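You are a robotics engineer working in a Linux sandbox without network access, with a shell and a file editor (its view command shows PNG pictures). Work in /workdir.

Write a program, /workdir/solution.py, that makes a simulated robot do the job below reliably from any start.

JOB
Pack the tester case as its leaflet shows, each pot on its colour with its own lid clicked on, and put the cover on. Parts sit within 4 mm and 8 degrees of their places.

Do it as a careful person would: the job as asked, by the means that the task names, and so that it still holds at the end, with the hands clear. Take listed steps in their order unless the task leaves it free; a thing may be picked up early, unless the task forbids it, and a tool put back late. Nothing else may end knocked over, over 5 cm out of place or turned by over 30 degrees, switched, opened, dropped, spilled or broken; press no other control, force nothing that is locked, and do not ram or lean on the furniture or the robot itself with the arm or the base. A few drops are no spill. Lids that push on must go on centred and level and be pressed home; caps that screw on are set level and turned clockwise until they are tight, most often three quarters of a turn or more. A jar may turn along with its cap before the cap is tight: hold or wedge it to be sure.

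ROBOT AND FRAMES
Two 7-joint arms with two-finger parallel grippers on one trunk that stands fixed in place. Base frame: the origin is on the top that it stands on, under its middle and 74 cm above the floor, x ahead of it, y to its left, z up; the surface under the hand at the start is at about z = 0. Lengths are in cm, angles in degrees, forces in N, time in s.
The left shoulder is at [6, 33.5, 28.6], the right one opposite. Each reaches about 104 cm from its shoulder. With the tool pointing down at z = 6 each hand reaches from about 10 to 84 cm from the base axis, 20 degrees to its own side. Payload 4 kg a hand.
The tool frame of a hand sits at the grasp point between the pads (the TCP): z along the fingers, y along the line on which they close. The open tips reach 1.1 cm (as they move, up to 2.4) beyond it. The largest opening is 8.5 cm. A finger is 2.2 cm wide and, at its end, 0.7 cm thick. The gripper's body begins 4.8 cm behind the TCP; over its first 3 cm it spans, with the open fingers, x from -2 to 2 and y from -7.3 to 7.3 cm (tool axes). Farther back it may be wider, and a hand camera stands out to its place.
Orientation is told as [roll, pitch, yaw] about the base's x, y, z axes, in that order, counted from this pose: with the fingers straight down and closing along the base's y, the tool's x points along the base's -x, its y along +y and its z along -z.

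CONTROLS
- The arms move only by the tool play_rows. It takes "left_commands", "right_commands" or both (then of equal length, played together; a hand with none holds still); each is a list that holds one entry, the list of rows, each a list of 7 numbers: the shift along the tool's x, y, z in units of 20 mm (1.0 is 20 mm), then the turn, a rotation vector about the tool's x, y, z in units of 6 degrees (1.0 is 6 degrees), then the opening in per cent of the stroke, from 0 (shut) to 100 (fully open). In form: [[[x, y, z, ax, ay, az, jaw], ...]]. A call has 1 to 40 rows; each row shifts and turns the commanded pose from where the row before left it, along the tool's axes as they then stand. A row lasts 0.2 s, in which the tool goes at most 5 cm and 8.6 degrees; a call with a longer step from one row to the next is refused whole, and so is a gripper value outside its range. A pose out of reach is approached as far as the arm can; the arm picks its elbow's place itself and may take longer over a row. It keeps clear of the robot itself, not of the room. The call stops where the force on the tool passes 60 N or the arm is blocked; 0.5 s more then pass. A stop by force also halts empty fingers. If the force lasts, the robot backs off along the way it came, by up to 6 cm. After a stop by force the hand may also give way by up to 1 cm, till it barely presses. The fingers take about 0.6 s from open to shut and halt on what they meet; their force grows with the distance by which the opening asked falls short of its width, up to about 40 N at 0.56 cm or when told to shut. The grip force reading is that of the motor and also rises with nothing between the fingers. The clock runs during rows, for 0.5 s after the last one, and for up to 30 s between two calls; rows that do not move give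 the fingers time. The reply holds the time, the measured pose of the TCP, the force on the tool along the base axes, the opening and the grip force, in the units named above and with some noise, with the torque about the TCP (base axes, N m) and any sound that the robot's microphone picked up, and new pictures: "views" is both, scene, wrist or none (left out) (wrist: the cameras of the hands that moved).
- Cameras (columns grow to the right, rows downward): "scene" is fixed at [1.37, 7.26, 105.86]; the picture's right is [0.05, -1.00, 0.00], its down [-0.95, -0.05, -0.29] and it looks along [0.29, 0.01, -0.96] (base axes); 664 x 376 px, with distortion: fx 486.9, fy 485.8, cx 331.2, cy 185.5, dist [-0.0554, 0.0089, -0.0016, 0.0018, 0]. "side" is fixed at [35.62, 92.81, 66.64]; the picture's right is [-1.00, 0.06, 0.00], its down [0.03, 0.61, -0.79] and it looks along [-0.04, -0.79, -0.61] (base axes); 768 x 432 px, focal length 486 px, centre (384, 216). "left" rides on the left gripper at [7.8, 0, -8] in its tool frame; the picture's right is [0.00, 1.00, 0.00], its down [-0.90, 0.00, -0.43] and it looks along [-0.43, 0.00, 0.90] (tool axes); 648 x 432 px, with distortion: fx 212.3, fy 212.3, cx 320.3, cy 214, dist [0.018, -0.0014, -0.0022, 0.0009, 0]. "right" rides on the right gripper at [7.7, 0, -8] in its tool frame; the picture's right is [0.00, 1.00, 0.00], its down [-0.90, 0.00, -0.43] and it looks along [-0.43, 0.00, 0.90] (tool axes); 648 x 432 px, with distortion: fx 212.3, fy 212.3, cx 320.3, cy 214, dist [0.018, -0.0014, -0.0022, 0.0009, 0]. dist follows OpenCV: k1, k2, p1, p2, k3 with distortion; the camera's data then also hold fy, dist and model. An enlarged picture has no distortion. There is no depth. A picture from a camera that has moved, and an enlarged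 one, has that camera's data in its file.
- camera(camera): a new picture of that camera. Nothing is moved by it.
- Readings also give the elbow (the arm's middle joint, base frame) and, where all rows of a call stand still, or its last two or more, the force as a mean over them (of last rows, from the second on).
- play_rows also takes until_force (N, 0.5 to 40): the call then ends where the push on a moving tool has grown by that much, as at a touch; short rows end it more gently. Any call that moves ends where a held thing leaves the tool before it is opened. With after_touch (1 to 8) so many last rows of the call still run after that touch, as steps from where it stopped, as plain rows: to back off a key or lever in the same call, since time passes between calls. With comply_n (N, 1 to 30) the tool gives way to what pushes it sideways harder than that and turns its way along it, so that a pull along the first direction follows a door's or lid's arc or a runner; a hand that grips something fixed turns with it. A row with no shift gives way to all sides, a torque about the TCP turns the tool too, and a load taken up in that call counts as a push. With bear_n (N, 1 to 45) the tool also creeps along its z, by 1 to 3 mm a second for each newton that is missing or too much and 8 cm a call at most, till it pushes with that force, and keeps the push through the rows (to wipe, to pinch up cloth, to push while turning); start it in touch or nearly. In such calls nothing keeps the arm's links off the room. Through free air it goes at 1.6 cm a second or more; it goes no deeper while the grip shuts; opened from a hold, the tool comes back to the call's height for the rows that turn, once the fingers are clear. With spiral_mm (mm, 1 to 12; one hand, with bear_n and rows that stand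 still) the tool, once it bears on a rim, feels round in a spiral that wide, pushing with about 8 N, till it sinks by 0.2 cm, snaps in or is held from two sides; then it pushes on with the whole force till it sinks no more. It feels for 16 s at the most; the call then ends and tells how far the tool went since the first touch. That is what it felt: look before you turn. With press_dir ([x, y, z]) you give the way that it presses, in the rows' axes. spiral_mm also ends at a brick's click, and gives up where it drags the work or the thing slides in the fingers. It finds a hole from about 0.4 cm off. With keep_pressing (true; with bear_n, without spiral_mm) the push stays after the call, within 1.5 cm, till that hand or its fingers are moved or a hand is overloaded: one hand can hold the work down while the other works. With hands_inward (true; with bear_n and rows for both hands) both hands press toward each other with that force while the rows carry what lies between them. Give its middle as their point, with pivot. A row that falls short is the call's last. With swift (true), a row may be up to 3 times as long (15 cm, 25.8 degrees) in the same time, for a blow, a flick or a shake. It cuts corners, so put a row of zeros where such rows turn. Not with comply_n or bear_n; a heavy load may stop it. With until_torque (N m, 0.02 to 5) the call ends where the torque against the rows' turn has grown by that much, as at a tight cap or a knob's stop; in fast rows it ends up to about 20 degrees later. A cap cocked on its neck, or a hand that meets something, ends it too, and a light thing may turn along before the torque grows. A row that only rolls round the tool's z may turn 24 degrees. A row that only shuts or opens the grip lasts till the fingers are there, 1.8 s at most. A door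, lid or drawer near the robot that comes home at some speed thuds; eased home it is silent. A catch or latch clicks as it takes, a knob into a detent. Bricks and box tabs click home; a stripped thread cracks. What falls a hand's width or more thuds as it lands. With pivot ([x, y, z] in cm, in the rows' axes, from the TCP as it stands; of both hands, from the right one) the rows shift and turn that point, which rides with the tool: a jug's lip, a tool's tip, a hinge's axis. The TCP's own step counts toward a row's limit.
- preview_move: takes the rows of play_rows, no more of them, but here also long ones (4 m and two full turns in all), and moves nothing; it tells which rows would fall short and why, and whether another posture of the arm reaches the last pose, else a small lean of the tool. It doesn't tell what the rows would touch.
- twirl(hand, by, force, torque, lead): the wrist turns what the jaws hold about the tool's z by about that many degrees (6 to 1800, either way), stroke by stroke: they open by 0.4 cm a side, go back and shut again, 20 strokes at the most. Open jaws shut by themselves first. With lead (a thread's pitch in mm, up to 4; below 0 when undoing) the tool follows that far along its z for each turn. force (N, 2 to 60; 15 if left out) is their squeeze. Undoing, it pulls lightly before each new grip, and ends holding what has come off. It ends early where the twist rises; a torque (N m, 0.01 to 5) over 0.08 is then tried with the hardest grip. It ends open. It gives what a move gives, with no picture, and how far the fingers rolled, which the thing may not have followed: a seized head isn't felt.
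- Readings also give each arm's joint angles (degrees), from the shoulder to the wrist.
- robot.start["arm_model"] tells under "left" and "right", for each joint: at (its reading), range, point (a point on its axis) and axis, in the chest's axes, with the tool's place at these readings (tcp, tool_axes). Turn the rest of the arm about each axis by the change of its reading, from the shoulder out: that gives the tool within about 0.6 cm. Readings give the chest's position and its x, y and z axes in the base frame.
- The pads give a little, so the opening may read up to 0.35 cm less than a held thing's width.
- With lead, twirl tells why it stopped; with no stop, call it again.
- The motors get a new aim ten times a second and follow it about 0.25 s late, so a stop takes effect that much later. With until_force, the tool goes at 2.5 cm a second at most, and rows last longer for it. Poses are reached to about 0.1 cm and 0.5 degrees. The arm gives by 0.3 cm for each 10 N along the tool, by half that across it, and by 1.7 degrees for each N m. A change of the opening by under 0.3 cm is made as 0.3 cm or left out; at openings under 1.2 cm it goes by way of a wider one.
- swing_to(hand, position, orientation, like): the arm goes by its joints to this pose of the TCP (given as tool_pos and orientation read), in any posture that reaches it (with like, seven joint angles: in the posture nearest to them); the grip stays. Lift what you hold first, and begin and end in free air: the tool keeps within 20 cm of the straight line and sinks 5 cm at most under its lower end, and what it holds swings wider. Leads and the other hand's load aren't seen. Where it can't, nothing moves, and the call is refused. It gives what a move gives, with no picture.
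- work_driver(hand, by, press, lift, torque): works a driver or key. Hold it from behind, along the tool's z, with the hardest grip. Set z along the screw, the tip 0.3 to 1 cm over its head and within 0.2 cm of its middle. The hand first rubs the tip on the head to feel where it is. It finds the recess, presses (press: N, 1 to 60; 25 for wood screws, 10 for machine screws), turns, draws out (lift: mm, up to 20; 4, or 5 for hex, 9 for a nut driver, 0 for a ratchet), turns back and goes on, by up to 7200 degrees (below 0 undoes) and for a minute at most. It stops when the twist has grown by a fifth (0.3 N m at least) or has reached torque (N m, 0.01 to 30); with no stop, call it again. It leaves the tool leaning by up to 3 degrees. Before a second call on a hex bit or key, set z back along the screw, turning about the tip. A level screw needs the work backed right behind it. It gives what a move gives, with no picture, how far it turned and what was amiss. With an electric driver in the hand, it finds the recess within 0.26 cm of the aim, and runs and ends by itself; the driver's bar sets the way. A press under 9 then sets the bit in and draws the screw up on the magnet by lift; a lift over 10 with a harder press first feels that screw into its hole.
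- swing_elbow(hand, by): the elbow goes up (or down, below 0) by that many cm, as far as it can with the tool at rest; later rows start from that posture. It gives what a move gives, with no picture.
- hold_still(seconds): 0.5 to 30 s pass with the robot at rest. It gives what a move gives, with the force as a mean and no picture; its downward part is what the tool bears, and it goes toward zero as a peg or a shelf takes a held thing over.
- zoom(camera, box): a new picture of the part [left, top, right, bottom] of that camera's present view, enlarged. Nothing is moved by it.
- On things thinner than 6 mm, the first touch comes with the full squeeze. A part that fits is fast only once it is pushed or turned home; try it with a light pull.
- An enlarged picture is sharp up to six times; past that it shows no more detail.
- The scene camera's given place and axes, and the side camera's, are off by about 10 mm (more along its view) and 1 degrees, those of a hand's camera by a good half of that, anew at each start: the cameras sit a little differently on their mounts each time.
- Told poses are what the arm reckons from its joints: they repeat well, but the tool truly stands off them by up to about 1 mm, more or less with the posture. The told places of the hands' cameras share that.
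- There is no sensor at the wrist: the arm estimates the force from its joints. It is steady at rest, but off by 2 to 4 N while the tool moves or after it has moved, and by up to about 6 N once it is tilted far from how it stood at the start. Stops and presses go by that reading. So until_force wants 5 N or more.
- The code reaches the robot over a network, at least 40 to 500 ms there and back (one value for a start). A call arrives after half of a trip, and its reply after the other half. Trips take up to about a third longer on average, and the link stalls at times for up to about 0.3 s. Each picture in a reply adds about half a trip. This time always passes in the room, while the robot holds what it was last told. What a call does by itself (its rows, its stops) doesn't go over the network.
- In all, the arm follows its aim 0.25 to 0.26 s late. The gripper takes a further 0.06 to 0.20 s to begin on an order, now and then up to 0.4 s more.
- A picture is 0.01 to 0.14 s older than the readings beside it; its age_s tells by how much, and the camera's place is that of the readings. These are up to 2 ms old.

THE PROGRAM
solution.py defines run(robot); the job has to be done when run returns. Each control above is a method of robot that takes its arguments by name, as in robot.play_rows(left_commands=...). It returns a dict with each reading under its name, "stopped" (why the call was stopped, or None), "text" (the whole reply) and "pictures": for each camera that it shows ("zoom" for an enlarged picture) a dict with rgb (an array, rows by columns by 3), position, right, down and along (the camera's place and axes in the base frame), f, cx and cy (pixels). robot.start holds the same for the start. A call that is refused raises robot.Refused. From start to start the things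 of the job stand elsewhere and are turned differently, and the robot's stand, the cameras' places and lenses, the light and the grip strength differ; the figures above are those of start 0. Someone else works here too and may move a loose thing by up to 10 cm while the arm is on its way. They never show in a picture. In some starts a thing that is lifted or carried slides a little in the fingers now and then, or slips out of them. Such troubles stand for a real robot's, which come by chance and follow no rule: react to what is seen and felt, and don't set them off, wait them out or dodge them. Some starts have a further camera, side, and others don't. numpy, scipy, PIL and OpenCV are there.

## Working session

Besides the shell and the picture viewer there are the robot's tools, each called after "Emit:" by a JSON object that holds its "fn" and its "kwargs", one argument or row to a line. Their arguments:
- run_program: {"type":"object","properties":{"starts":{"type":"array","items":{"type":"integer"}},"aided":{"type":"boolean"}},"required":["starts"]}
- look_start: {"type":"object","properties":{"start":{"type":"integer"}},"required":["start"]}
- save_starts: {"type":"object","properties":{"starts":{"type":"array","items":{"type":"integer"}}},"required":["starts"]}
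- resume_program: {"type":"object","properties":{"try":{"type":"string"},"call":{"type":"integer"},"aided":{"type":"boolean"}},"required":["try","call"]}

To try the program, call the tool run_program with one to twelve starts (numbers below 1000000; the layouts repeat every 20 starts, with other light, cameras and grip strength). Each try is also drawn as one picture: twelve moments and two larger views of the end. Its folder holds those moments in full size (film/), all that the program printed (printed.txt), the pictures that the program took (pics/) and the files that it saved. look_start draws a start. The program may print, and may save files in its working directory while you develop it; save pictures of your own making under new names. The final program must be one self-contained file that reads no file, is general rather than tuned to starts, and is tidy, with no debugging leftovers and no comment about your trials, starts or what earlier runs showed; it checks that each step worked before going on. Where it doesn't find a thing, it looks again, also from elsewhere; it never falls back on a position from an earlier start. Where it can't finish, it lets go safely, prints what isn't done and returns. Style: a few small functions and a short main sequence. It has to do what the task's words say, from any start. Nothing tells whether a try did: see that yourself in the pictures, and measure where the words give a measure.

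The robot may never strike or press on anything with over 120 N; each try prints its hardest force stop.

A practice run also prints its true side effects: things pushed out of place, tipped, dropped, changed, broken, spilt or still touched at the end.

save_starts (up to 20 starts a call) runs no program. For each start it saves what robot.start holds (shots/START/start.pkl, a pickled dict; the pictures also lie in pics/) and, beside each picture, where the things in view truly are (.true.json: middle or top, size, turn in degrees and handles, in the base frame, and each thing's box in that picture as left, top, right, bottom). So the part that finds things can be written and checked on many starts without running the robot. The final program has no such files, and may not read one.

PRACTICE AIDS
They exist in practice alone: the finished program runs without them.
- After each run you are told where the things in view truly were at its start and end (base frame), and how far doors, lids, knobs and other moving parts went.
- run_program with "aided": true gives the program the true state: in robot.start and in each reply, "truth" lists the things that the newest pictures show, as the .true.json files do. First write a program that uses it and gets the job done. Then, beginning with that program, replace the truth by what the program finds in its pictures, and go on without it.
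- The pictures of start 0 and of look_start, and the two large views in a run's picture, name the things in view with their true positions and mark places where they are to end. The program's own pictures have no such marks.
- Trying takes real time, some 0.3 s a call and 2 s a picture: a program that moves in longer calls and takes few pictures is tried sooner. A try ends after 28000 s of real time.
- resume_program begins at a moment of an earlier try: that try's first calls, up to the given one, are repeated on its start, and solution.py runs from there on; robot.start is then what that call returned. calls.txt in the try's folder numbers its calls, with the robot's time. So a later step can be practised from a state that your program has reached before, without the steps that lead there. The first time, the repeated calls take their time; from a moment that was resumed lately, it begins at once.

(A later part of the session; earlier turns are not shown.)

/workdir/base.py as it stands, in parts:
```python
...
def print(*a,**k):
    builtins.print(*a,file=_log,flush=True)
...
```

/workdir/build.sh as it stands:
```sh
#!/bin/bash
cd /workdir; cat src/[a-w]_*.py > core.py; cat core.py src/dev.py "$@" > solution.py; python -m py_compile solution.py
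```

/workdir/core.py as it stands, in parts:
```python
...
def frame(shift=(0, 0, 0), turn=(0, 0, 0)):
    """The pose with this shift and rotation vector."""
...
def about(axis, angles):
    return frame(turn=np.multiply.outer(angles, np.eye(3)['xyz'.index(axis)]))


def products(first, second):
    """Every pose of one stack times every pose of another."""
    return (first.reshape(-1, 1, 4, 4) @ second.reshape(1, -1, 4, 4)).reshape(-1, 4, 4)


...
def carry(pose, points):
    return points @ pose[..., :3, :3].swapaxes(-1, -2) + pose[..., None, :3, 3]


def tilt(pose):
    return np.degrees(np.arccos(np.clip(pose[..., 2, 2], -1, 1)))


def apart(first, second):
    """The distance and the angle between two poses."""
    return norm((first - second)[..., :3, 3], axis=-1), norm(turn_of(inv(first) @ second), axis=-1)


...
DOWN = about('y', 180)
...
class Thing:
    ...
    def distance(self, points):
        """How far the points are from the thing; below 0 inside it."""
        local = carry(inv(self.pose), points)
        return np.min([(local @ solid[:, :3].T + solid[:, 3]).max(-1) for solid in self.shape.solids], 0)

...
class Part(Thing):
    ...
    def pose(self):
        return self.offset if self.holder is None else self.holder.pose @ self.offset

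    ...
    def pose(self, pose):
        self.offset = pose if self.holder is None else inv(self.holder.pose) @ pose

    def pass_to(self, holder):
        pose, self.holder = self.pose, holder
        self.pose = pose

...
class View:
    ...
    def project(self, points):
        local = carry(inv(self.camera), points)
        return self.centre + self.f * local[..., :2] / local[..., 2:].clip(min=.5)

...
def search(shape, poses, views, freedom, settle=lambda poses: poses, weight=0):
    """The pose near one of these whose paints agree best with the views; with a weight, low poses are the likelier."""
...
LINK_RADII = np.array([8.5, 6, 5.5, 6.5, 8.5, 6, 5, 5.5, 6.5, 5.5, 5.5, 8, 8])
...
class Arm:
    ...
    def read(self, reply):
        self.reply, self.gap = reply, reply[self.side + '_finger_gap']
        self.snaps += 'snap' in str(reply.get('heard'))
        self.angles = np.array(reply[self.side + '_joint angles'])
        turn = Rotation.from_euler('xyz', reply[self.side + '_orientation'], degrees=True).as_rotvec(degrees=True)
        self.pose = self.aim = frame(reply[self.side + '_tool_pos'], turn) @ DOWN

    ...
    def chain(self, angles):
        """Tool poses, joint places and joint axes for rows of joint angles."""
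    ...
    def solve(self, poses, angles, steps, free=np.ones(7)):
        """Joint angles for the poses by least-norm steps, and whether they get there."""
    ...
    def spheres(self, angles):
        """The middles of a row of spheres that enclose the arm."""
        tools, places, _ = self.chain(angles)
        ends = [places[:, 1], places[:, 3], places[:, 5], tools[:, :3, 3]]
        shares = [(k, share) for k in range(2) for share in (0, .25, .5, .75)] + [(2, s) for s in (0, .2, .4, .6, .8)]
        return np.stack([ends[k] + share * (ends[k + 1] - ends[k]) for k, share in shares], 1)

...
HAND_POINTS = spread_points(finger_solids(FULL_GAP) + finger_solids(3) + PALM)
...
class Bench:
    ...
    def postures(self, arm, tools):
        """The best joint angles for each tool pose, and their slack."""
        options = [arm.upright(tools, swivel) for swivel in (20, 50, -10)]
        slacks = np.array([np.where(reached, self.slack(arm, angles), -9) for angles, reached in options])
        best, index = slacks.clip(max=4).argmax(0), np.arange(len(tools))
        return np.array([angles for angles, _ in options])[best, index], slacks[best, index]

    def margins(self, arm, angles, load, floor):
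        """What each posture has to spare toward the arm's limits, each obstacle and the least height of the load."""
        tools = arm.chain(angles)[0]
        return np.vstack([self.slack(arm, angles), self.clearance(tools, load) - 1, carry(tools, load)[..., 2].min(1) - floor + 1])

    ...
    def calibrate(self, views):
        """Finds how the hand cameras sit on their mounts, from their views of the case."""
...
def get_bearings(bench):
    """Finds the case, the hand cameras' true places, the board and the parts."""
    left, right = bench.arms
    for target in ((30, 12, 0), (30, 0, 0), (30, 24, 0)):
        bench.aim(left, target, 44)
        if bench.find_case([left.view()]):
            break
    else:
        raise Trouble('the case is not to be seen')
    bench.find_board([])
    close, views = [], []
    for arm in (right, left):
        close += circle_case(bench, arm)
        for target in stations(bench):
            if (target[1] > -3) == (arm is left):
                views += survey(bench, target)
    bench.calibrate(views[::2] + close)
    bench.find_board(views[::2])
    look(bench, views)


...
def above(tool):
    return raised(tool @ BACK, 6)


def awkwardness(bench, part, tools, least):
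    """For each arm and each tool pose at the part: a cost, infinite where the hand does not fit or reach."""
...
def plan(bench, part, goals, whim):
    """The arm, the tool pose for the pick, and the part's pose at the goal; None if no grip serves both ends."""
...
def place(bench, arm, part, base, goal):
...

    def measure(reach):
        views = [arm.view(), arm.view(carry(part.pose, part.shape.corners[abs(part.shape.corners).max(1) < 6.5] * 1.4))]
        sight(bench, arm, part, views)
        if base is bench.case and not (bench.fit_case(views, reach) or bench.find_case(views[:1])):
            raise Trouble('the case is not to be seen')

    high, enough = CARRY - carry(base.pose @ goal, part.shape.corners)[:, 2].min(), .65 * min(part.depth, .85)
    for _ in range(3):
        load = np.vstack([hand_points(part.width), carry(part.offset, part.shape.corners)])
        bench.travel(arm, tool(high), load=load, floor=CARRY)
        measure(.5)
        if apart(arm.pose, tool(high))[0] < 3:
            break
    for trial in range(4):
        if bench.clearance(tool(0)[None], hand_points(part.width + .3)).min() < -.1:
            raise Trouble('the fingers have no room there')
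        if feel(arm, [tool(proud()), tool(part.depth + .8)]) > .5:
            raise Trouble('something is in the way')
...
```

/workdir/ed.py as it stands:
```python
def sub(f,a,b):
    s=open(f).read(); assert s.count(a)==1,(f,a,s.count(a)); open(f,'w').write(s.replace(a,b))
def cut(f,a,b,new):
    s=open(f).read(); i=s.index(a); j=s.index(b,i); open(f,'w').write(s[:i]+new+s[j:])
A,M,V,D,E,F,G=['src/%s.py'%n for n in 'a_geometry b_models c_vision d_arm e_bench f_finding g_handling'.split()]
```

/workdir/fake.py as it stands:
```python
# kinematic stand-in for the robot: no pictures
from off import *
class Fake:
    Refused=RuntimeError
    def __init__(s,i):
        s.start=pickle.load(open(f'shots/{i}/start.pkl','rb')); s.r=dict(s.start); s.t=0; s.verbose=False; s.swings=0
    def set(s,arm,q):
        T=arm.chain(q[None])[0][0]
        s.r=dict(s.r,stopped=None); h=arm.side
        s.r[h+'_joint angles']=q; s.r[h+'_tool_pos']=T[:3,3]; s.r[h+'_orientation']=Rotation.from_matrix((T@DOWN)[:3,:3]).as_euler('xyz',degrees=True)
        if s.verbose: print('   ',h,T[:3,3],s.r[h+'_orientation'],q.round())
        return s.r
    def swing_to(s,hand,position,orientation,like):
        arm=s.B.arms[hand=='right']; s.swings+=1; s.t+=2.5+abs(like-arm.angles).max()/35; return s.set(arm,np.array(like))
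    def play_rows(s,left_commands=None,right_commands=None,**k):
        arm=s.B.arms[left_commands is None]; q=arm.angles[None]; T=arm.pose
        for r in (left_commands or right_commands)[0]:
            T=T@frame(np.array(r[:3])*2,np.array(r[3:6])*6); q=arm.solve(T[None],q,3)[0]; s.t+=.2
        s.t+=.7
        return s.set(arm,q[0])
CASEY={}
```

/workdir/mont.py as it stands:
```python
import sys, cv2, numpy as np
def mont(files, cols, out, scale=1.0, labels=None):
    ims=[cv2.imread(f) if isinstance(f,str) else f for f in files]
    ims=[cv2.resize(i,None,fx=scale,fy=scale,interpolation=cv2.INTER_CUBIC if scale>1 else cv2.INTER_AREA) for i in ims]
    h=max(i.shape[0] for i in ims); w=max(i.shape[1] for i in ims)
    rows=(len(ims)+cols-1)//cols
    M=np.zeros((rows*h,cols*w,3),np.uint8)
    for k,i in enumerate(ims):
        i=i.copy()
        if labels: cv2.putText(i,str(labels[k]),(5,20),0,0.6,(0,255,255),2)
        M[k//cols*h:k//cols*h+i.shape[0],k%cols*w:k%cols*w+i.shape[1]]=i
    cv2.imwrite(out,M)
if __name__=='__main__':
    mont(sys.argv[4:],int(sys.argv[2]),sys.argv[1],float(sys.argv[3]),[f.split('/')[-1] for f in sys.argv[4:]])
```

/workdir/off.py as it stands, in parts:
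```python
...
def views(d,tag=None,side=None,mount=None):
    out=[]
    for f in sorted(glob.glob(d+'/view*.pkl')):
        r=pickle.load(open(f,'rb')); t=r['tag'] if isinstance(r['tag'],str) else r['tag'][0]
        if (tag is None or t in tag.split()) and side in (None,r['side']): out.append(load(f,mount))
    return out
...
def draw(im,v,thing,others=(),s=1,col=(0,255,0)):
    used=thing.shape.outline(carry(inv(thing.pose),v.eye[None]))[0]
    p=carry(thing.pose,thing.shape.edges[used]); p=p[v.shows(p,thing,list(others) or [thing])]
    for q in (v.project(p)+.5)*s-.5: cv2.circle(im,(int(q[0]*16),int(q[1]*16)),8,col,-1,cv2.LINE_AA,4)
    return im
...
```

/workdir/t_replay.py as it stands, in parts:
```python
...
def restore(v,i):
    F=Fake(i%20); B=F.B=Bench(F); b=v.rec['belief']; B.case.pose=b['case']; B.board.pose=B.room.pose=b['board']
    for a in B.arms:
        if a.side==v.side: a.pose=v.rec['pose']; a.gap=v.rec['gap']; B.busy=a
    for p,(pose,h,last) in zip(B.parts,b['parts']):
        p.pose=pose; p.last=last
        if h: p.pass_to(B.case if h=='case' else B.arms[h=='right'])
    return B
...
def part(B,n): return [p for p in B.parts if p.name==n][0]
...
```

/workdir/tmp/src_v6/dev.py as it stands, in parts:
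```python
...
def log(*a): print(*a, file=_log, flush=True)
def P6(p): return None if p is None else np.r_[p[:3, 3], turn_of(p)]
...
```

```bash
cd /workdir && export OMP_NUM_THREADS=1 OPENBLAS_NUM_THREADS=1; python - <<'E'
from ed import *
sub(F,"    bench.calibrate(views[::2] + close)\n","    for _ in range(3):\n        bench.calibrate(views[::2] + close)\n")
E
./build.sh; sed -n 158,161p runs/020_start44/calls.txt | cut -c1-400; grep -n "swing l\|swing r" runs/020_start44/log.txt | awk -F'[][]' '$2<160' | tail -8 | cut -c1-120;  cat > tmp/q.py <<'E'
import sys; sys.path.insert(0,'.')
from t_replay import *
import core
v=V('020_start44',53); B=restore(v,44); p=part(B,'purple pot'); L,R=B.arms; F=B.arms[0].robot
q=part(B,'blue pot'); q.pose=B.case.pose@q.seat; q.pass_to(B.case)
for a,pos in ((L,[38.94,65.45,29.97]),(R,[45.23,-28.56,29.99])):
    a.parked=B.postures(a,(frame(pos)@about('z',180)@DOWN)[None])[0][0]; a.read(F.set(a,a.parked))
B.busy=None
goals=B.case.pose@p.seat@p.symmetries
picks, places = products(p.pose @ p.symmetries, p.grips), products(goals, p.grips)
a,b=[np.isfinite(awkwardness(B,p,t,l)).reshape(2,-1,len(p.grips)).sum(1) for t,l in((picks,.08),(places,.05))]
print(a,b,sep='\n')
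arm,tool,goal=plan(B,p,goals,0); print(arm.side,P6(tool@DOWN),180-tilt(tool))
g=above(tool); ang,sl=B.postures(arm,g[None]); print(ang,sl)
ends = np.array([arm.angles, ang[0]]); tools = arm.chain(ends)[0]; lifts = 11 - carry(tools, HAND_POINTS)[..., 2].min(1); print(lifts)
for extra in (0,3.5,8):
    st,re=arm.solve(frame(np.outer((lifts + extra).clip(min=0), (0, 0, 1))) @ tools, ends, 5); print(st[1],re,B.margins(arm,st,HAND_POINTS,11)[:,1])
sp=arm.spheres(ang); print(B.room.distance(sp)-LINK_RADII,B.stand.distance(sp)-LINK_RADII)
E
python tmp/q.py
```

```text
158 337.8 s swing_to
159 338.8 s play_rows
160 369.8 s play_rows
161 400.7 s play_rows
151:  [108] 228.5 swing l n=0  [15.58, -1.33, 13.42] [0.0, 0.2, -146.2] F [0.4, 0.8, -0.3] gap 4.05  
160:  [115] 251.0 swing l n=0  [32.98, 23.56, 11.98] [0.1, 0.4, 30.6] F [0.6, 1.5, -1.0] gap 3.52  
176:  [126] 266.8 swing l n=0  [32.7, -3.65, 14.05] [-0.1, 0.0, 21.9] F [-0.8, 1.8, 0.2] gap 4.0  
188:  [134] 283.8 swing l n=0  [38.94, 65.45, 29.98] [0.0, 0.2, -179.9] F [-0.2, 0.4, 0.5] gap 0.59  
190:  [136] 287.8 swing r n=0  [30.47, -3.62, 19.32] [0.0, 0.0, -179.8] F [0.4, -1.4, 0.0] gap 8.51  
196:  [140] 301.9 swing r n=0  [26.11, -3.33, 14.06] [0.1, -0.1, 179.1] F [-0.1, -1.4, 0.3] gap 8.51  
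205:  [147] 317.0 swing r n=0  [33.1, 18.18, 11.96] [-0.1, 0.2, 135.2] F [1.3, -1.4, 0.6] gap 3.56  
221:  [158] 337.8 swing r n=0  [45.23, -28.59, 30.02] [0.0, 0.0, -179.9] F [-0.3, 1.4, -2.0] gap 4.11  
[[0 0 0 1 0 0 0 1 1 2 1 1 1]
 [0 0 0 0 0 0 0 0 0 1 1 1 1]]
[[16 20 20 10  9  9  7  0  3  0  0  0  0]
 [16 20 19 13 13  9  7  1  2  0  0  0  0]]
left [  14.5   -13.78    2.38   92.36   -4.2  -154.19] 61.897332626163205
[[ 144.11   66.94   50.     95.86   16.62   52.76 -122.  ]] [3.47]
[-16.56   3.4 ]
[ 144.82   63.14   51.53   96.25   18.06   54.87 -119.93] [ True  True] [3.29 3.   3.   2.   1.21 2.   2.   3.   3.   3.   3.   3.   3.   3.   3.   3.   3.   3.   3.   3.   3.   3.   3.   3.   3.   2.7  1.  ]
[ 145.55   59.33   53.11   96.13   19.56   57.37 -117.73] [ True  True] [2.21 3.   3.   2.   2.   2.   2.   3.   3.   3.   3.   3.   3.   3.   3.   3.   3.   3.   3.   3.   3.   3.   3.   3.   3.   2.7  4.5 ]
[ 146.49   54.64   55.08   95.2    21.5    61.03 -114.74] [ True  True] [0.89 3.   3.   2.   2.   2.   2.   3.   3.   3.   3.   3.   3.   3.   3.   3.   3.   3.   3.   3.   3.   3.   3.   3.   3.   2.7  9.  ]
[[47.54 58.86 60.37 53.64 45.91 42.89 38.37 32.35 25.82 26.57 26.32 23.57 23.32]] [[19.77 17.82 13.24  8.61  7.2   6.11  5.29  5.41  6.87  4.96  4.47  0.62  1.82]]
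```

```bash
cd /workdir && for r in 45 47 51 54 52 43 44; do echo "== $r"; grep -E "^PART|found|TROUBLE|until_force': 8|play_ . n=1 " runs/020_start$r/log.txt | grep -B4 -A4 "did not close" | grep -vE "^PART.* 0 \[|^--" | sed -E 's/ +/ /g; s/\{.*\}//; s/play_//' | cut -c1-125 | grep -E "found|TROUBLE|n=1 " | grep -B2 -A1 TROUBLE | grep -v "^--"; done
```

```text
== 45
 found orange pot 1.33 [15.34 10.81 2.02] tilt 0.0 moved 0.08 
 [76] 191.7  l n=1 [15.37, 10.5, 4.31] [0.1, -15.2, 87.2] F [3.4, 1.1, 2.4] gap 0.0 
TROUBLE the fingers did not close on it
 [77] 193.1  l n=1 [15.36, 10.51, 4.3] [0.1, -15.2, 87.2] F [3.4, 1.0, 2.5] gap 0.6 
 found red lid 1.88 [ 39.68 -28.1 1.38] tilt 18.0 moved 0.14 
 [186] 464.6  r n=1 [40.14, -28.89, 4.22] [-5.5, 5.6, -108.2] F [4.2, -4.9, 11.6] gap 0.0 
TROUBLE the fingers did not close on it
 [187] 466.4  r n=1 [40.16, -28.97, 4.27] [-5.7, 5.2, -108.4] F [0.0, 0.5, 2.8] gap 0.45 
 found red lid 1.85 [ 40.37 -28.65 1.27] tilt 16.0 moved 0.10 
 [199] 498.7  r n=1 [40.65, -29.1, 4.2] [-12.6, -2.0, -140.7] F [-1.7, 0.6, 13.9] gap 0.0 
TROUBLE the fingers did not close on it
 [200] 500.6  r n=1 [40.7, -29.13, 4.25] [-12.5, -1.9, -140.8] F [0.5, 0.3, 2.2] gap 0.35 
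== 47
 found orange lid 1.83 [ 49.01 -27.74 1.83] tilt 50.0 moved 0.28 
 [193] 444.3  r n=1 [49.37, -28.72, 4.34] [2.7, -4.5, 100.4] F [0.9, -2.5, 2.9] gap 0.0 
TROUBLE the fingers did not close on it
 [194] 445.4  r n=1 [49.32, -28.76, 4.32] [2.6, -4.5, 100.4] F [1.0, -1.1, 1.0] gap 0.48 
 found orange lid 1.82 [ 47.72 -28.36 1.38] tilt 17.0 moved 0.15 
 [206] 474.3  r n=1 [48.04, -28.74, 4.5] [-9.3, -1.6, 147.1] F [-0.6, 2.8, 14.1] gap 1.36 
TROUBLE the fingers did not close on it
 [207] 476.1  r n=1 [48.07, -28.77, 4.49] [-9.4, -1.7, 147.2] F [-1.1, 0.5, -0.5] gap 1.88 
 found orange lid 1.84 [ 47.74 -29.07 1.46] tilt 2.0 moved 0.62 
 [219] 501.6  r n=1 [47.7, -29.15, 3.67] [-1.0, -1.7, 85.4] F [-0.4, 0.5, -1.7] gap 0.0 
TROUBLE the fingers did not close on it
 [220] 503.3  r n=1 [47.7, -29.15, 3.67] [-1.0, -1.7, 85.4] F [-0.2, 0.2, -1.6] gap 0.6 
== 51
 found purple lid 1.71 [ 39.09 -33.5 1.6 ] tilt 32.0 moved 0.25 
 [289] 656.6  r n=1 [39.9, -33.84, 3.97] [-2.0, -6.3, 166.0] F [-0.3, -1.1, -1.7] gap 0.0 
TROUBLE the fingers did not close on it
 [290] 658.1  r n=1 [39.9, -33.84, 3.96] [-2.0, -6.3, 166.0] F [-0.3, -1.2, -1.6] gap 0.6 
 found purple lid 1.6 [ 38.42 -34.58 1.23] tilt 21.0 moved 0.25 
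 [302] 691.2  r n=1 [38.37, -34.91, 3.76] [0.0, 4.1, 89.1] F [-0.5, -0.2, -1.1] gap 0.0 
TROUBLE the fingers did not close on it
 [303] 692.5  r n=1 [38.37, -34.91, 3.75] [0.0, 4.1, 89.1] F [-0.6, -0.3, -1.0] gap 0.6 
== 54
 found red lid 1.88 [ 45.88 -38.2 1.38] tilt 18.0 moved 0.11 
 [170] 428.7  r n=1 [46.03, -38.89, 4.25] [0.1, 5.5, -89.3] F [-3.8, -2.9, 11.4] gap 0.0 
TROUBLE the fingers did not close on it
 [171] 430.8  r n=1 [46.08, -38.93, 4.3] [0.2, 5.5, -89.3] F [-2.8, -1.1, 3.7] gap 0.35 
== 52
 found green lid 1.77 [ 43.18 -10.6 1.55] tilt 0.0 moved 0.05 
 [233] 489.6  r n=1 [43.21, -10.61, 3.8] [-0.1, 0.1, -38.7] F [0.0, -0.2, 0.2] gap 0.0 
TROUBLE the fingers did not close on it
 [234] 490.8  r n=1 [43.21, -10.61, 3.79] [-0.1, 0.1, -38.7] F [0.0, -0.3, 0.2] gap 0.61 
== 43
 found purple pot 1.48 [19. -8.3 2.52] tilt 19.0 moved 0.21 
 [150] 353.3  r n=1 [18.39, -8.17, 4.85] [-11.6, 0.2, 38.1] F [1.1, -0.8, 1.9] gap 0.0 
TROUBLE the fingers did not close on it
 [151] 354.4  r n=1 [18.39, -8.17, 4.85] [-11.6, 0.2, 38.1] F [1.1, -1.0, 1.8] gap 0.59 
== 44
 found blue pot 1.36 [32.63 -3.62 2.95] tilt 0.0 moved 0.08 
 [131] 275.9  l n=1 [32.65, -3.57, 5.17] [0.2, 0.1, 23.3] F [-1.0, 0.1, -0.2] gap 0.0 
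TROUBLE the fingers did not close on it
 [132] 277.3  l n=1 [32.65, -3.57, 5.17] [0.2, 0.1, 23.3] F [-0.8, 0.1, -0.1] gap 0.59 
```

```bash
cd /workdir && export OMP_NUM_THREADS=1 OPENBLAS_NUM_THREADS=1; grep -B5 "^TROUBLE the fingers did not" runs/020_start45/log.txt runs/020_start47/log.txt runs/020_start54/log.txt runs/020_start51/log.txt -h| grep -E "until|found .* lid" | sed -E 's/ +/ /g; s/\{.*\}//; s/play_//' | cut -c1-150; cat > tmp/q.py <<'E'
import sys,re; sys.path.insert(0,'.')
from t_replay import *
import core
ims=[]
for d in ('020_start45','020_start47','020_start54','020_start51'):
    L=open('runs/%s/log.txt'%d).read().split('\n')
    for k,l in enumerate(L):
        if 'did not close' in l:
            n=[int(x.split()[1]) for x in L[:k] if x.startswith('  view')][-1]; v=V(d,n); w=V(d,n+1)
            if 'lid' not in v.tag: continue
            B=restore(w,int(d[-2:])); p=part(B,v.tag); p.pose=p.last
            m=re.search(r'\] .*?\[(.*?)\] \[(.*?)\]',L[k-1]); tool=frame(eval(m[1]),Rotation.from_euler('xyz',eval(m[2]),degrees=True).as_rotvec(degrees=True))@DOWN
            picks=products(p.pose@p.symmetries,p.grips); a,b=apart(tool,picks); j=np.argmin(a+b/10); print(d,n,v.tag,'grip',j%len(p.grips),'off %.2f %.1f'%(a[j],b[j]),P6(p.pose)[:3],tilt(p.pose).round())
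            q=v.project(p.pose[None,:3,3])[0]; r=4*v.f/norm(v.eye-p.pose[:3,3]); s=200/r; im=img(v,s); draw(im,v,p,[p],s)
            ims.append(cv2.warpAffine(im,np.float32([[1,0,200-q[0]*s],[0,1,200-q[1]*s]]),(400,400)))
ims+=[ims[0]*0]*(-len(ims)%4); cv2.imwrite('tmp/a.png',np.vstack([np.hstack(ims[k:k+4]) for k in range(0,len(ims),4)]))
E
python tmp/q.py
```

```text
 [75] 190.4  l n=6  [15.36, 10.55, 4.28] [-0.1, -14.8, 87.3] F [2.0, 0.2, 4.0] gap 5.05 
 found red lid 1.88 [ 39.68 -28.1 1.38] tilt 18.0 moved 0.14 
 [185] 463.0  r n=6  [39.79, -28.71, 3.71] [-6.2, 5.3, -108.5] F [-1.1, 0.9, 2.0] gap 5.25 
 found red lid 1.85 [ 40.37 -28.65 1.27] tilt 16.0 moved 0.10 
 [198] 496.6  r n=7  [40.52, -29.16, 3.57] [-12.5, -2.6, -140.6] F [-0.4, -0.7, 0.9] gap 5.2 
 found orange lid 1.83 [ 49.01 -27.74 1.83] tilt 50.0 moved 0.28 
 [192] 442.7  r n=8  [49.27, -28.76, 4.21] [2.6, -4.6, 100.5] F [0.5, 0.7, 0.9] gap 5.2 
 found orange lid 1.82 [ 47.72 -28.36 1.38] tilt 17.0 moved 0.15 
 [205] 472.9  r n=7  [47.85, -28.89, 3.69] [-9.1, -2.0, 147.0] F [-1.7, 0.4, -0.6] gap 5.2 
 found orange lid 1.84 [ 47.74 -29.07 1.46] tilt 2.0 moved 0.62 
 [218] 499.9  r n=7  [47.7, -29.15, 3.65] [-1.0, -1.7, 85.4] F [-1.2, -0.2, 1.5] gap 5.2 
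 found red lid 1.88 [ 45.88 -38.2 1.38] tilt 18.0 moved 0.11 
 [169] 426.8  r n=7  [45.92, -38.71, 3.74] [-0.7, 5.7, -89.7] F [-1.5, -0.9, 1.1] gap 5.21 
 found purple lid 1.71 [ 39.09 -33.5 1.6 ] tilt 32.0 moved 0.25 
 [288] 655.3  r n=7  [39.93, -33.9, 4.0] [-1.9, -6.2, 166.0] F [-0.1, -1.8, -1.4] gap 5.24 
 found purple lid 1.6 [ 38.42 -34.58 1.23] tilt 21.0 moved 0.25 
 [301] 689.9  r n=7  [38.37, -34.92, 3.73] [0.0, 4.2, 89.1] F [-0.6, -0.2, -1.0] gap 5.24 
020_start45 60 red lid grip 8 off 0.66 0.9 [ 39.68 -28.1    1.38] 18.0
020_start45 63 red lid grip 8 off 0.59 0.5 [ 40.37 -28.65   1.27] 16.0
020_start47 62 orange lid grip 13 off 0.14 0.1 [ 49.01 -27.74   1.83] 50.0
020_start47 65 orange lid grip 9 off 0.81 0.5 [ 47.72 -28.36   1.38] 17.0
020_start47 68 orange lid grip 7 off 0.03 0.2 [ 47.74 -29.07   1.46] 2.0
020_start54 57 red lid grip 8 off 0.56 0.6 [ 45.88 -38.2    1.38] 18.0
020_start51 85 purple lid grip 11 off 0.05 0.2 [ 39.09 -33.5    1.6 ] 32.0
020_start51 88 purple lid grip 11 off 0.09 0.1 [ 38.42 -34.58   1.23] 21.0
```

View /workdir/tmp/a.png

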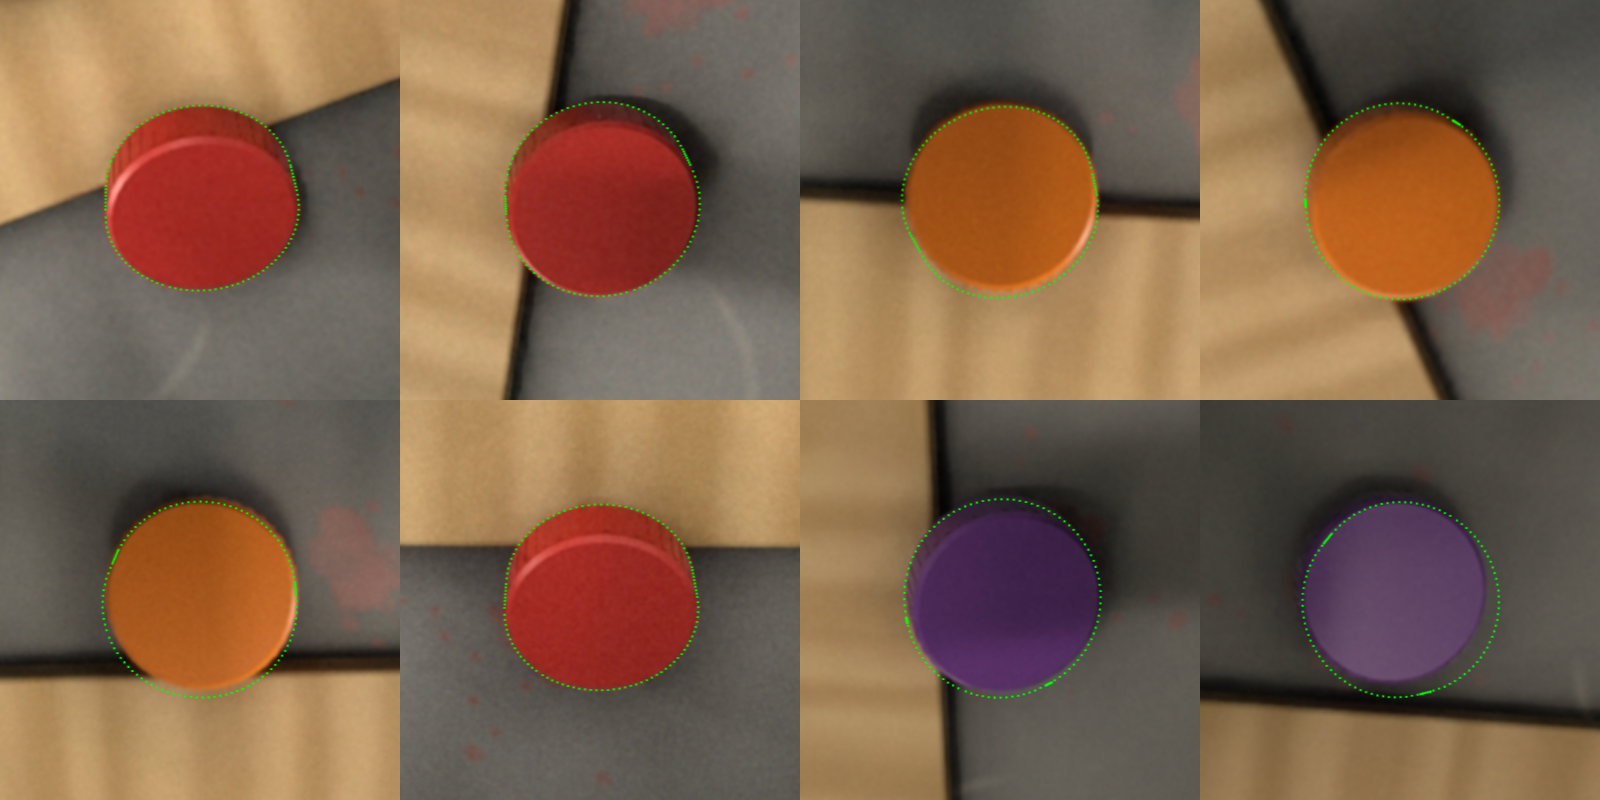

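```bash
cd /workdir && ls runs/020_start45 | grep -v "^view"; for r in 45 47 44 52 55 48; do echo "== $r"; awk '/^PART brush/{on=1} on' runs/020_start$r/log.txt | grep -E "proud|check brush|until_force': 6|spiral" | sed -E 's/ +/ /g; s/\{.*\}//; s/play_//; s/stopped in.*//' | cut -c1-170; done
```

```text
calls.txt
film
film.png
log.txt
pics
printed.txt
solution.py
== 45
 [405] 966.8  l n=10  [24.06, 20.99, 6.52] [0.5, -10.8, 90.6] F [0.1, -0.6, 3.2] gap 1.2 
 proud -0.06 hold [ 0.67 0.03 2.49 0.62 11.19 0.04] [ 0.95 61.72 0.71] case [31.8 15.36 0.11 0. 0. 0.39] [ 0.89 14.43 1. ]
 check brush 1.51 0.9 [ -7.72 5.35 3.79 -127.59 126.86 -0.65] [-7.73 5.5 3.9 ] [ 0.84 20.17 1. ]
 [423] 1007.7  l n=9  [24.15, 10.34, 6.53] [-0.2, -0.7, -89.9] F [-0.9, -1.3, 2.8] gap 1.2 
 proud 0.24 hold [ -0.56 0.04 2.33 0.72 0.47 179.92] [ 0.95 49.54 0.71] case [31.86 15.34 0.06 0. 0. 0.23] [ 0.81 21.44 1. ]
 check brush 1.54 0.9 [ -7.74 -5.56 3.92 -126.05 127.76 1.4 ] [-7.73 -5.5 3.9 ] [ 0.81 25.63 1. ]
 check brush 1.42 0.72 [ -7.85 5.37 3.84 126.51 -128. -0.06] [-7.73 5.5 3.9 ] [ 0.78 68.64 1. ]
 check brush 1.47 0.81 [ -7.72 -5.59 3.79 -126.15 128.22 0.32] [-7.73 -5.5 3.9 ] [ 0.78 68.64 1. ]
 [445] 1072.9  l n=14  [31.8, 15.36, 10.65] [0.2, 0.7, 90.2] F [-0.2, -2.0, 0.5] gap 1.6 
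 proud -0.03 hold [ -0. 0.02 4.69 -0.21 179.45 0.61] [ 0.8 114.85 0.3 ] case [31.77 15.39 -0.01 0. 0. 0.03] [ 0.69 38.06 0.95]
== 47
 [403] 908.8  l n=9  [24.07, 21.14, 6.56] [0.3, -11.4, 90.7] F [-0.9, -0.2, 0.7] gap 1.2 
 proud 0.04 hold [ 0.82 -0.09 2.42 0.13 11.73 0.12] [ 0.92 64.42 0.72] case [31.94 15.33 0.09 0. 0. 0.36] [ 0.88 15.89 1. ]
 check brush 1.51 0.92 [ -7.74 5.42 3.79 127.36 -126.79 0.74] [-7.73 5.5 3.9 ] [ 0.83 20.21 1. ]
 [421] 942.5  l n=9  [24.15, 10.3, 6.24] [-0.1, -1.7, -89.8] F [-0.4, 0.0, 1.7] gap 1.2 
 proud 0.1 hold [ -0.57 0.11 2.22 2.11 0.11 179.73] [ 0.95 51.8 0.74] case [31.94 15.31 0.04 0. 0. 0.34] [ 0.82 23.74 1. ]
 check brush 1.52 0.87 [ -7.72 -5.63 3.79 -126.54 127.03 1.46] [-7.73 -5.5 3.9 ] [ 0.85 25.56 1. ]
 check brush 1.41 0.72 [ -7.85 5.45 3.85 126.15 -127.91 0.49] [-7.73 5.5 3.9 ] [ 0.86 68.63 1. ]
 check brush 1.45 0.79 [ -7.73 -5.59 3.81 -126.88 127.63 0.18] [-7.73 -5.5 3.9 ] [ 0.86 68.63 1. ]
 [443] 1008.3  l n=14  [31.82, 15.31, 10.75] [-0.2, 0.6, -89.6] F [0.4, -1.3, -3.0] gap 1.6 
 proud 0.05 hold [ -0.06 0.14 4.7 0.07 179.25 -0.58] [ 0.78 113.9 0.25] case [31.93 15.36 0. 0. 0. 0.23] [ 0.69 47.84 0.71]
== 44
 [422] 1159.2  l n=10  [24.17, 20.96, 6.51] [0.3, -10.7, 89.5] F [1.3, 1.6, 1.6] gap 1.21 
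 proud -0.13 hold [ 0.51 0.1 2.64 0.07 10.77 -0.47] [ 0.88 63.28 0.72] case [31.84 15.5 0.05 0. 0. 0.14] [ 0.85 15.36 1. ]
 check brush 1.47 0.9 [ -7.73 5.3 3.9 126.47 -127.51 -0.8 ] [-7.73 5.5 3.9 ] [ 0.81 19.45 1. ]
 [440] 1192.0  l n=10  [24.21, 10.47, 6.29] [0.2, -2.1, -90.1] F [1.1, 0.8, 2.2] gap 1.21 
 proud 0.18 hold [ -0.4 -0.08 2.16 2.95 -0.09 179.87] [ 0.89 49.28 0.74] case [31.79 15.51 0.06 0. 0. -0. ] [ 0.84 24.01 1. ]
 check brush 1.54 0.87 [ -7.66 -5.55 3.98 -126.59 126.56 2.76] [-7.73 -5.5 3.9 ] [ 0.87 23.78 1. ]
 check brush 1.44 0.81 [ -7.6 5.35 3.68 -122.71 127.65 -1.46] [-7.73 5.5 3.9 ] [ 0.82 68.7 1. ]
 check brush 1.47 0.8 [ -7.71 -5.52 3.81 126.89 -127.64 -0.08] [-7.73 -5.5 3.9 ] [ 0.82 68.7 1. ]
 [462] 1252.0  l n=15  [31.84, 15.49, 10.74] [0.3, -0.1, 90.0] F [1.3, 1.8, -2.8] gap 1.61 
 proud 0.05 hold [ 0.05 0.11 4.71 -179.82 0.74 -0.11] [ 0.87 112.19 0.26] case [31.76 15.45 -0.03 0. 0. 0.16] [ 0.7 37.18 0.8 ]
== 52
 [378] 783.8  l n=9  [41.34, -0.57, 4.17] [-1.6, -8.9, -179.1] F [0.0, 0.0, 5.0] gap 1.2 
 proud -0.27 hold [ -1.6 0.08 3.21 0.04 -171.38 2.09] [ 0.86 43.36 0.51] case [31.8 15.38 0.04 0. 0. 0.18] [ 0.82 28.3 1. ]
 [396] 811.8  l n=10  [24.09, 20.9, 6.37] [0.0, 22.6, -89.5] F [0.2, 1.6, 2.6] gap 1.2 
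 proud 0.01 hold [ -1. 0.06 2.14 34.84 0.18 -176.56] [ 0.93 65.18 0.8 ] case [31.88 15.36 0.1 0. 0. 0.27] [ 0.81 15.57 1. ]
 check brush 1.56 0.91 [ -7.67 5.52 3.69 127.17 -127.13 0.5 ] [-7.73 5.5 3.9 ] [ 0.89 10.27 1. ]
 [414] 863.5  l n=10  [24.04, 10.47, 6.37] [-0.3, -2.8, -89.8] F [-0.3, -1.4, 1.4] gap 1.2 
 proud 0.04 hold [ -0.44 0.03 2.4 -0.16 -176.78 0.39] [ 0.95 49.61 0.65] case [31.81 15.38 0.06 0. 0. 0.2 ] [ 0.86 20.75 1. ]
 check brush 1.59 0.93 [ -7.8 -5.47 3.88 0.13 1.13 -90.1 ] [-7.73 -5.5 3.9 ] [ 0.83 24.8 1. ]
 check brush 1.45 0.82 [ -7.65 5.42 4.01 -127.09 126.93 1.48] [-7.73 5.5 3.9 ] [ 0.8 68.78 1. ]
 check brush 1.46 0.79 [ -7.79 -5.47 3.82 0.3 0.31 -90.55] [-7.73 -5.5 3.9 ] [ 0.8 68.78 1. ]
 [436] 917.5  l n=14  [31.77, 15.34, 10.67] [0.2, 1.0, 90.5] F [-0.2, -0.4, -3.0] gap 1.6 
 proud -0.02 hold [ 0.02 -0.02 4.7 -0.59 179.17 0.68] [ 0.82 114.07 0.31] case [31.79 15.29 -0. 0. 0. 0.13] [ 0.75 41.85 0.87]
== 55
 [364] 936.8  l n=9  [24.09, 1.41, 6.21] [0.3, 0.5, 90.2] F [-1.2, 1.2, 2.1] gap 1.22 
 proud -0.11 hold [ 0.41 0.08 2.37 -179.43 -0.5 -0.74] [ 0.94 68.77 0.55] case [31.75 -4.52 0.05 0. 0. 0.13] [ 0.9 23.49 1. ]
 check brush 1.56 0.88 [ -7.76 5.5 3.69 1.01 0.56 -89.98] [-7.73 5.5 3.9 ] [ 0.91 22.59 1. ]
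 [382] 970.9  l n=9  [24.09, -9.72, 6.21] [-1.3, 0.0, 90.1] F [0.2, 1.7, 1.4] gap 1.22 
 proud -0.07 hold [ 0.41 0.06 2.31 -1.33 -0.21 -0.13] [ 0.92 66.5 0.71] case [31.73 -4.55 0.07 0. 0. 0.12] [ 0.85 15.63 1. ]
 check brush 1.41 0.84 [ -7.69 -5.53 3.52 -126.01 126.45 1.6 ] [-7.73 -5.5 3.9 ] [ 0.86 17.19 1. ]
 check brush 1.43 0.78 [ -7.86 5.47 3.65 0.29 0.2 -90.39] [-7.73 5.5 3.9 ] [ 0.88 68.74 1. ]
 check brush 1.49 0.85 [ -7.73 -5.65 3.81 -126.5 127.25 0.57] [-7.73 -5.5 3.9 ] [ 0.88 68.74 1. ]
 [406] 1055.0  r n=14  [31.83, -4.32, 10.89] [0.3, 15.0, 90.0] F [0.8, 0.8, -2.7] gap 1.6 
 proud 0.04 hold [ -0.9 -0.01 4.74 -178.27 0.18 -23.53] [ 0.85 123.67 0.29] case [31.81 -4.66 0.05 0. 0. 0.1 ] [ 0.8 48.8 0.41]
== 48
 [416] 936.1  l n=10  [23.94, 16.04, 6.42] [-0.6, -12.5, 90.2] F [1.4, 1.5, 1.0] gap 1.22 
 proud -0.08 hold [ 0.59 0.1 2.54 -0.6 12.24 -0.16] [ 0.92 63. 0.72] case [31.59 10.54 -0. 0. 0. 0.39] [ 0.8 15.05 1. ]
 check brush 1.56 0.87 [ -7.7 5.57 3.67 -125.95 127.51 0.62] [-7.73 5.5 3.9 ] [ 0.77 16.66 1. ]
 [434] 968.0  l n=10  [24.07, 5.55, 6.33] [-0.1, -1.6, -89.5] F [-0.7, -1.2, -1.3] gap 1.22 
 proud 0.22 hold [ -0.48 -0.03 2.2 2.35 -0.01 179.83] [ 0.95 49.8 0.73] case [31.65 10.56 0.03 0. 0. 0.54] [ 0.85 21.48 1. ]
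 check brush 1.56 0.92 [ -7.71 -5.48 3.95 127.12 -127.39 -1.78] [-7.73 -5.5 3.9 ] [ 0.88 24.83 1. ]
 check brush 1.4 0.84 [ -7.72 5.34 3.92 -127.07 127.24 1.16] [-7.73 5.5 3.9 ] [ 0.88 69.28 1. ]
 check brush 1.42 0.79 [ -7.74 -5.56 3.79 -126.47 127.35 0.75] [-7.73 -5.5 3.9 ] [ 0.88 69.28 1. ]
 [458] 1042.8  l n=14  [31.7, 10.14, 10.98] [0.1, 15.0, -89.5] F [1.7, 0.4, -2.9] gap 1.6 
 proud -0.06 hold [ -0.91 -0.12 4.96 -178.38 -0.14 -23.3 ] [ 0.86 119.44 0.31] case [31.59 10.56 0.02 0. 0. 0.5 ] [ 0.7 48.05 0.35]
```

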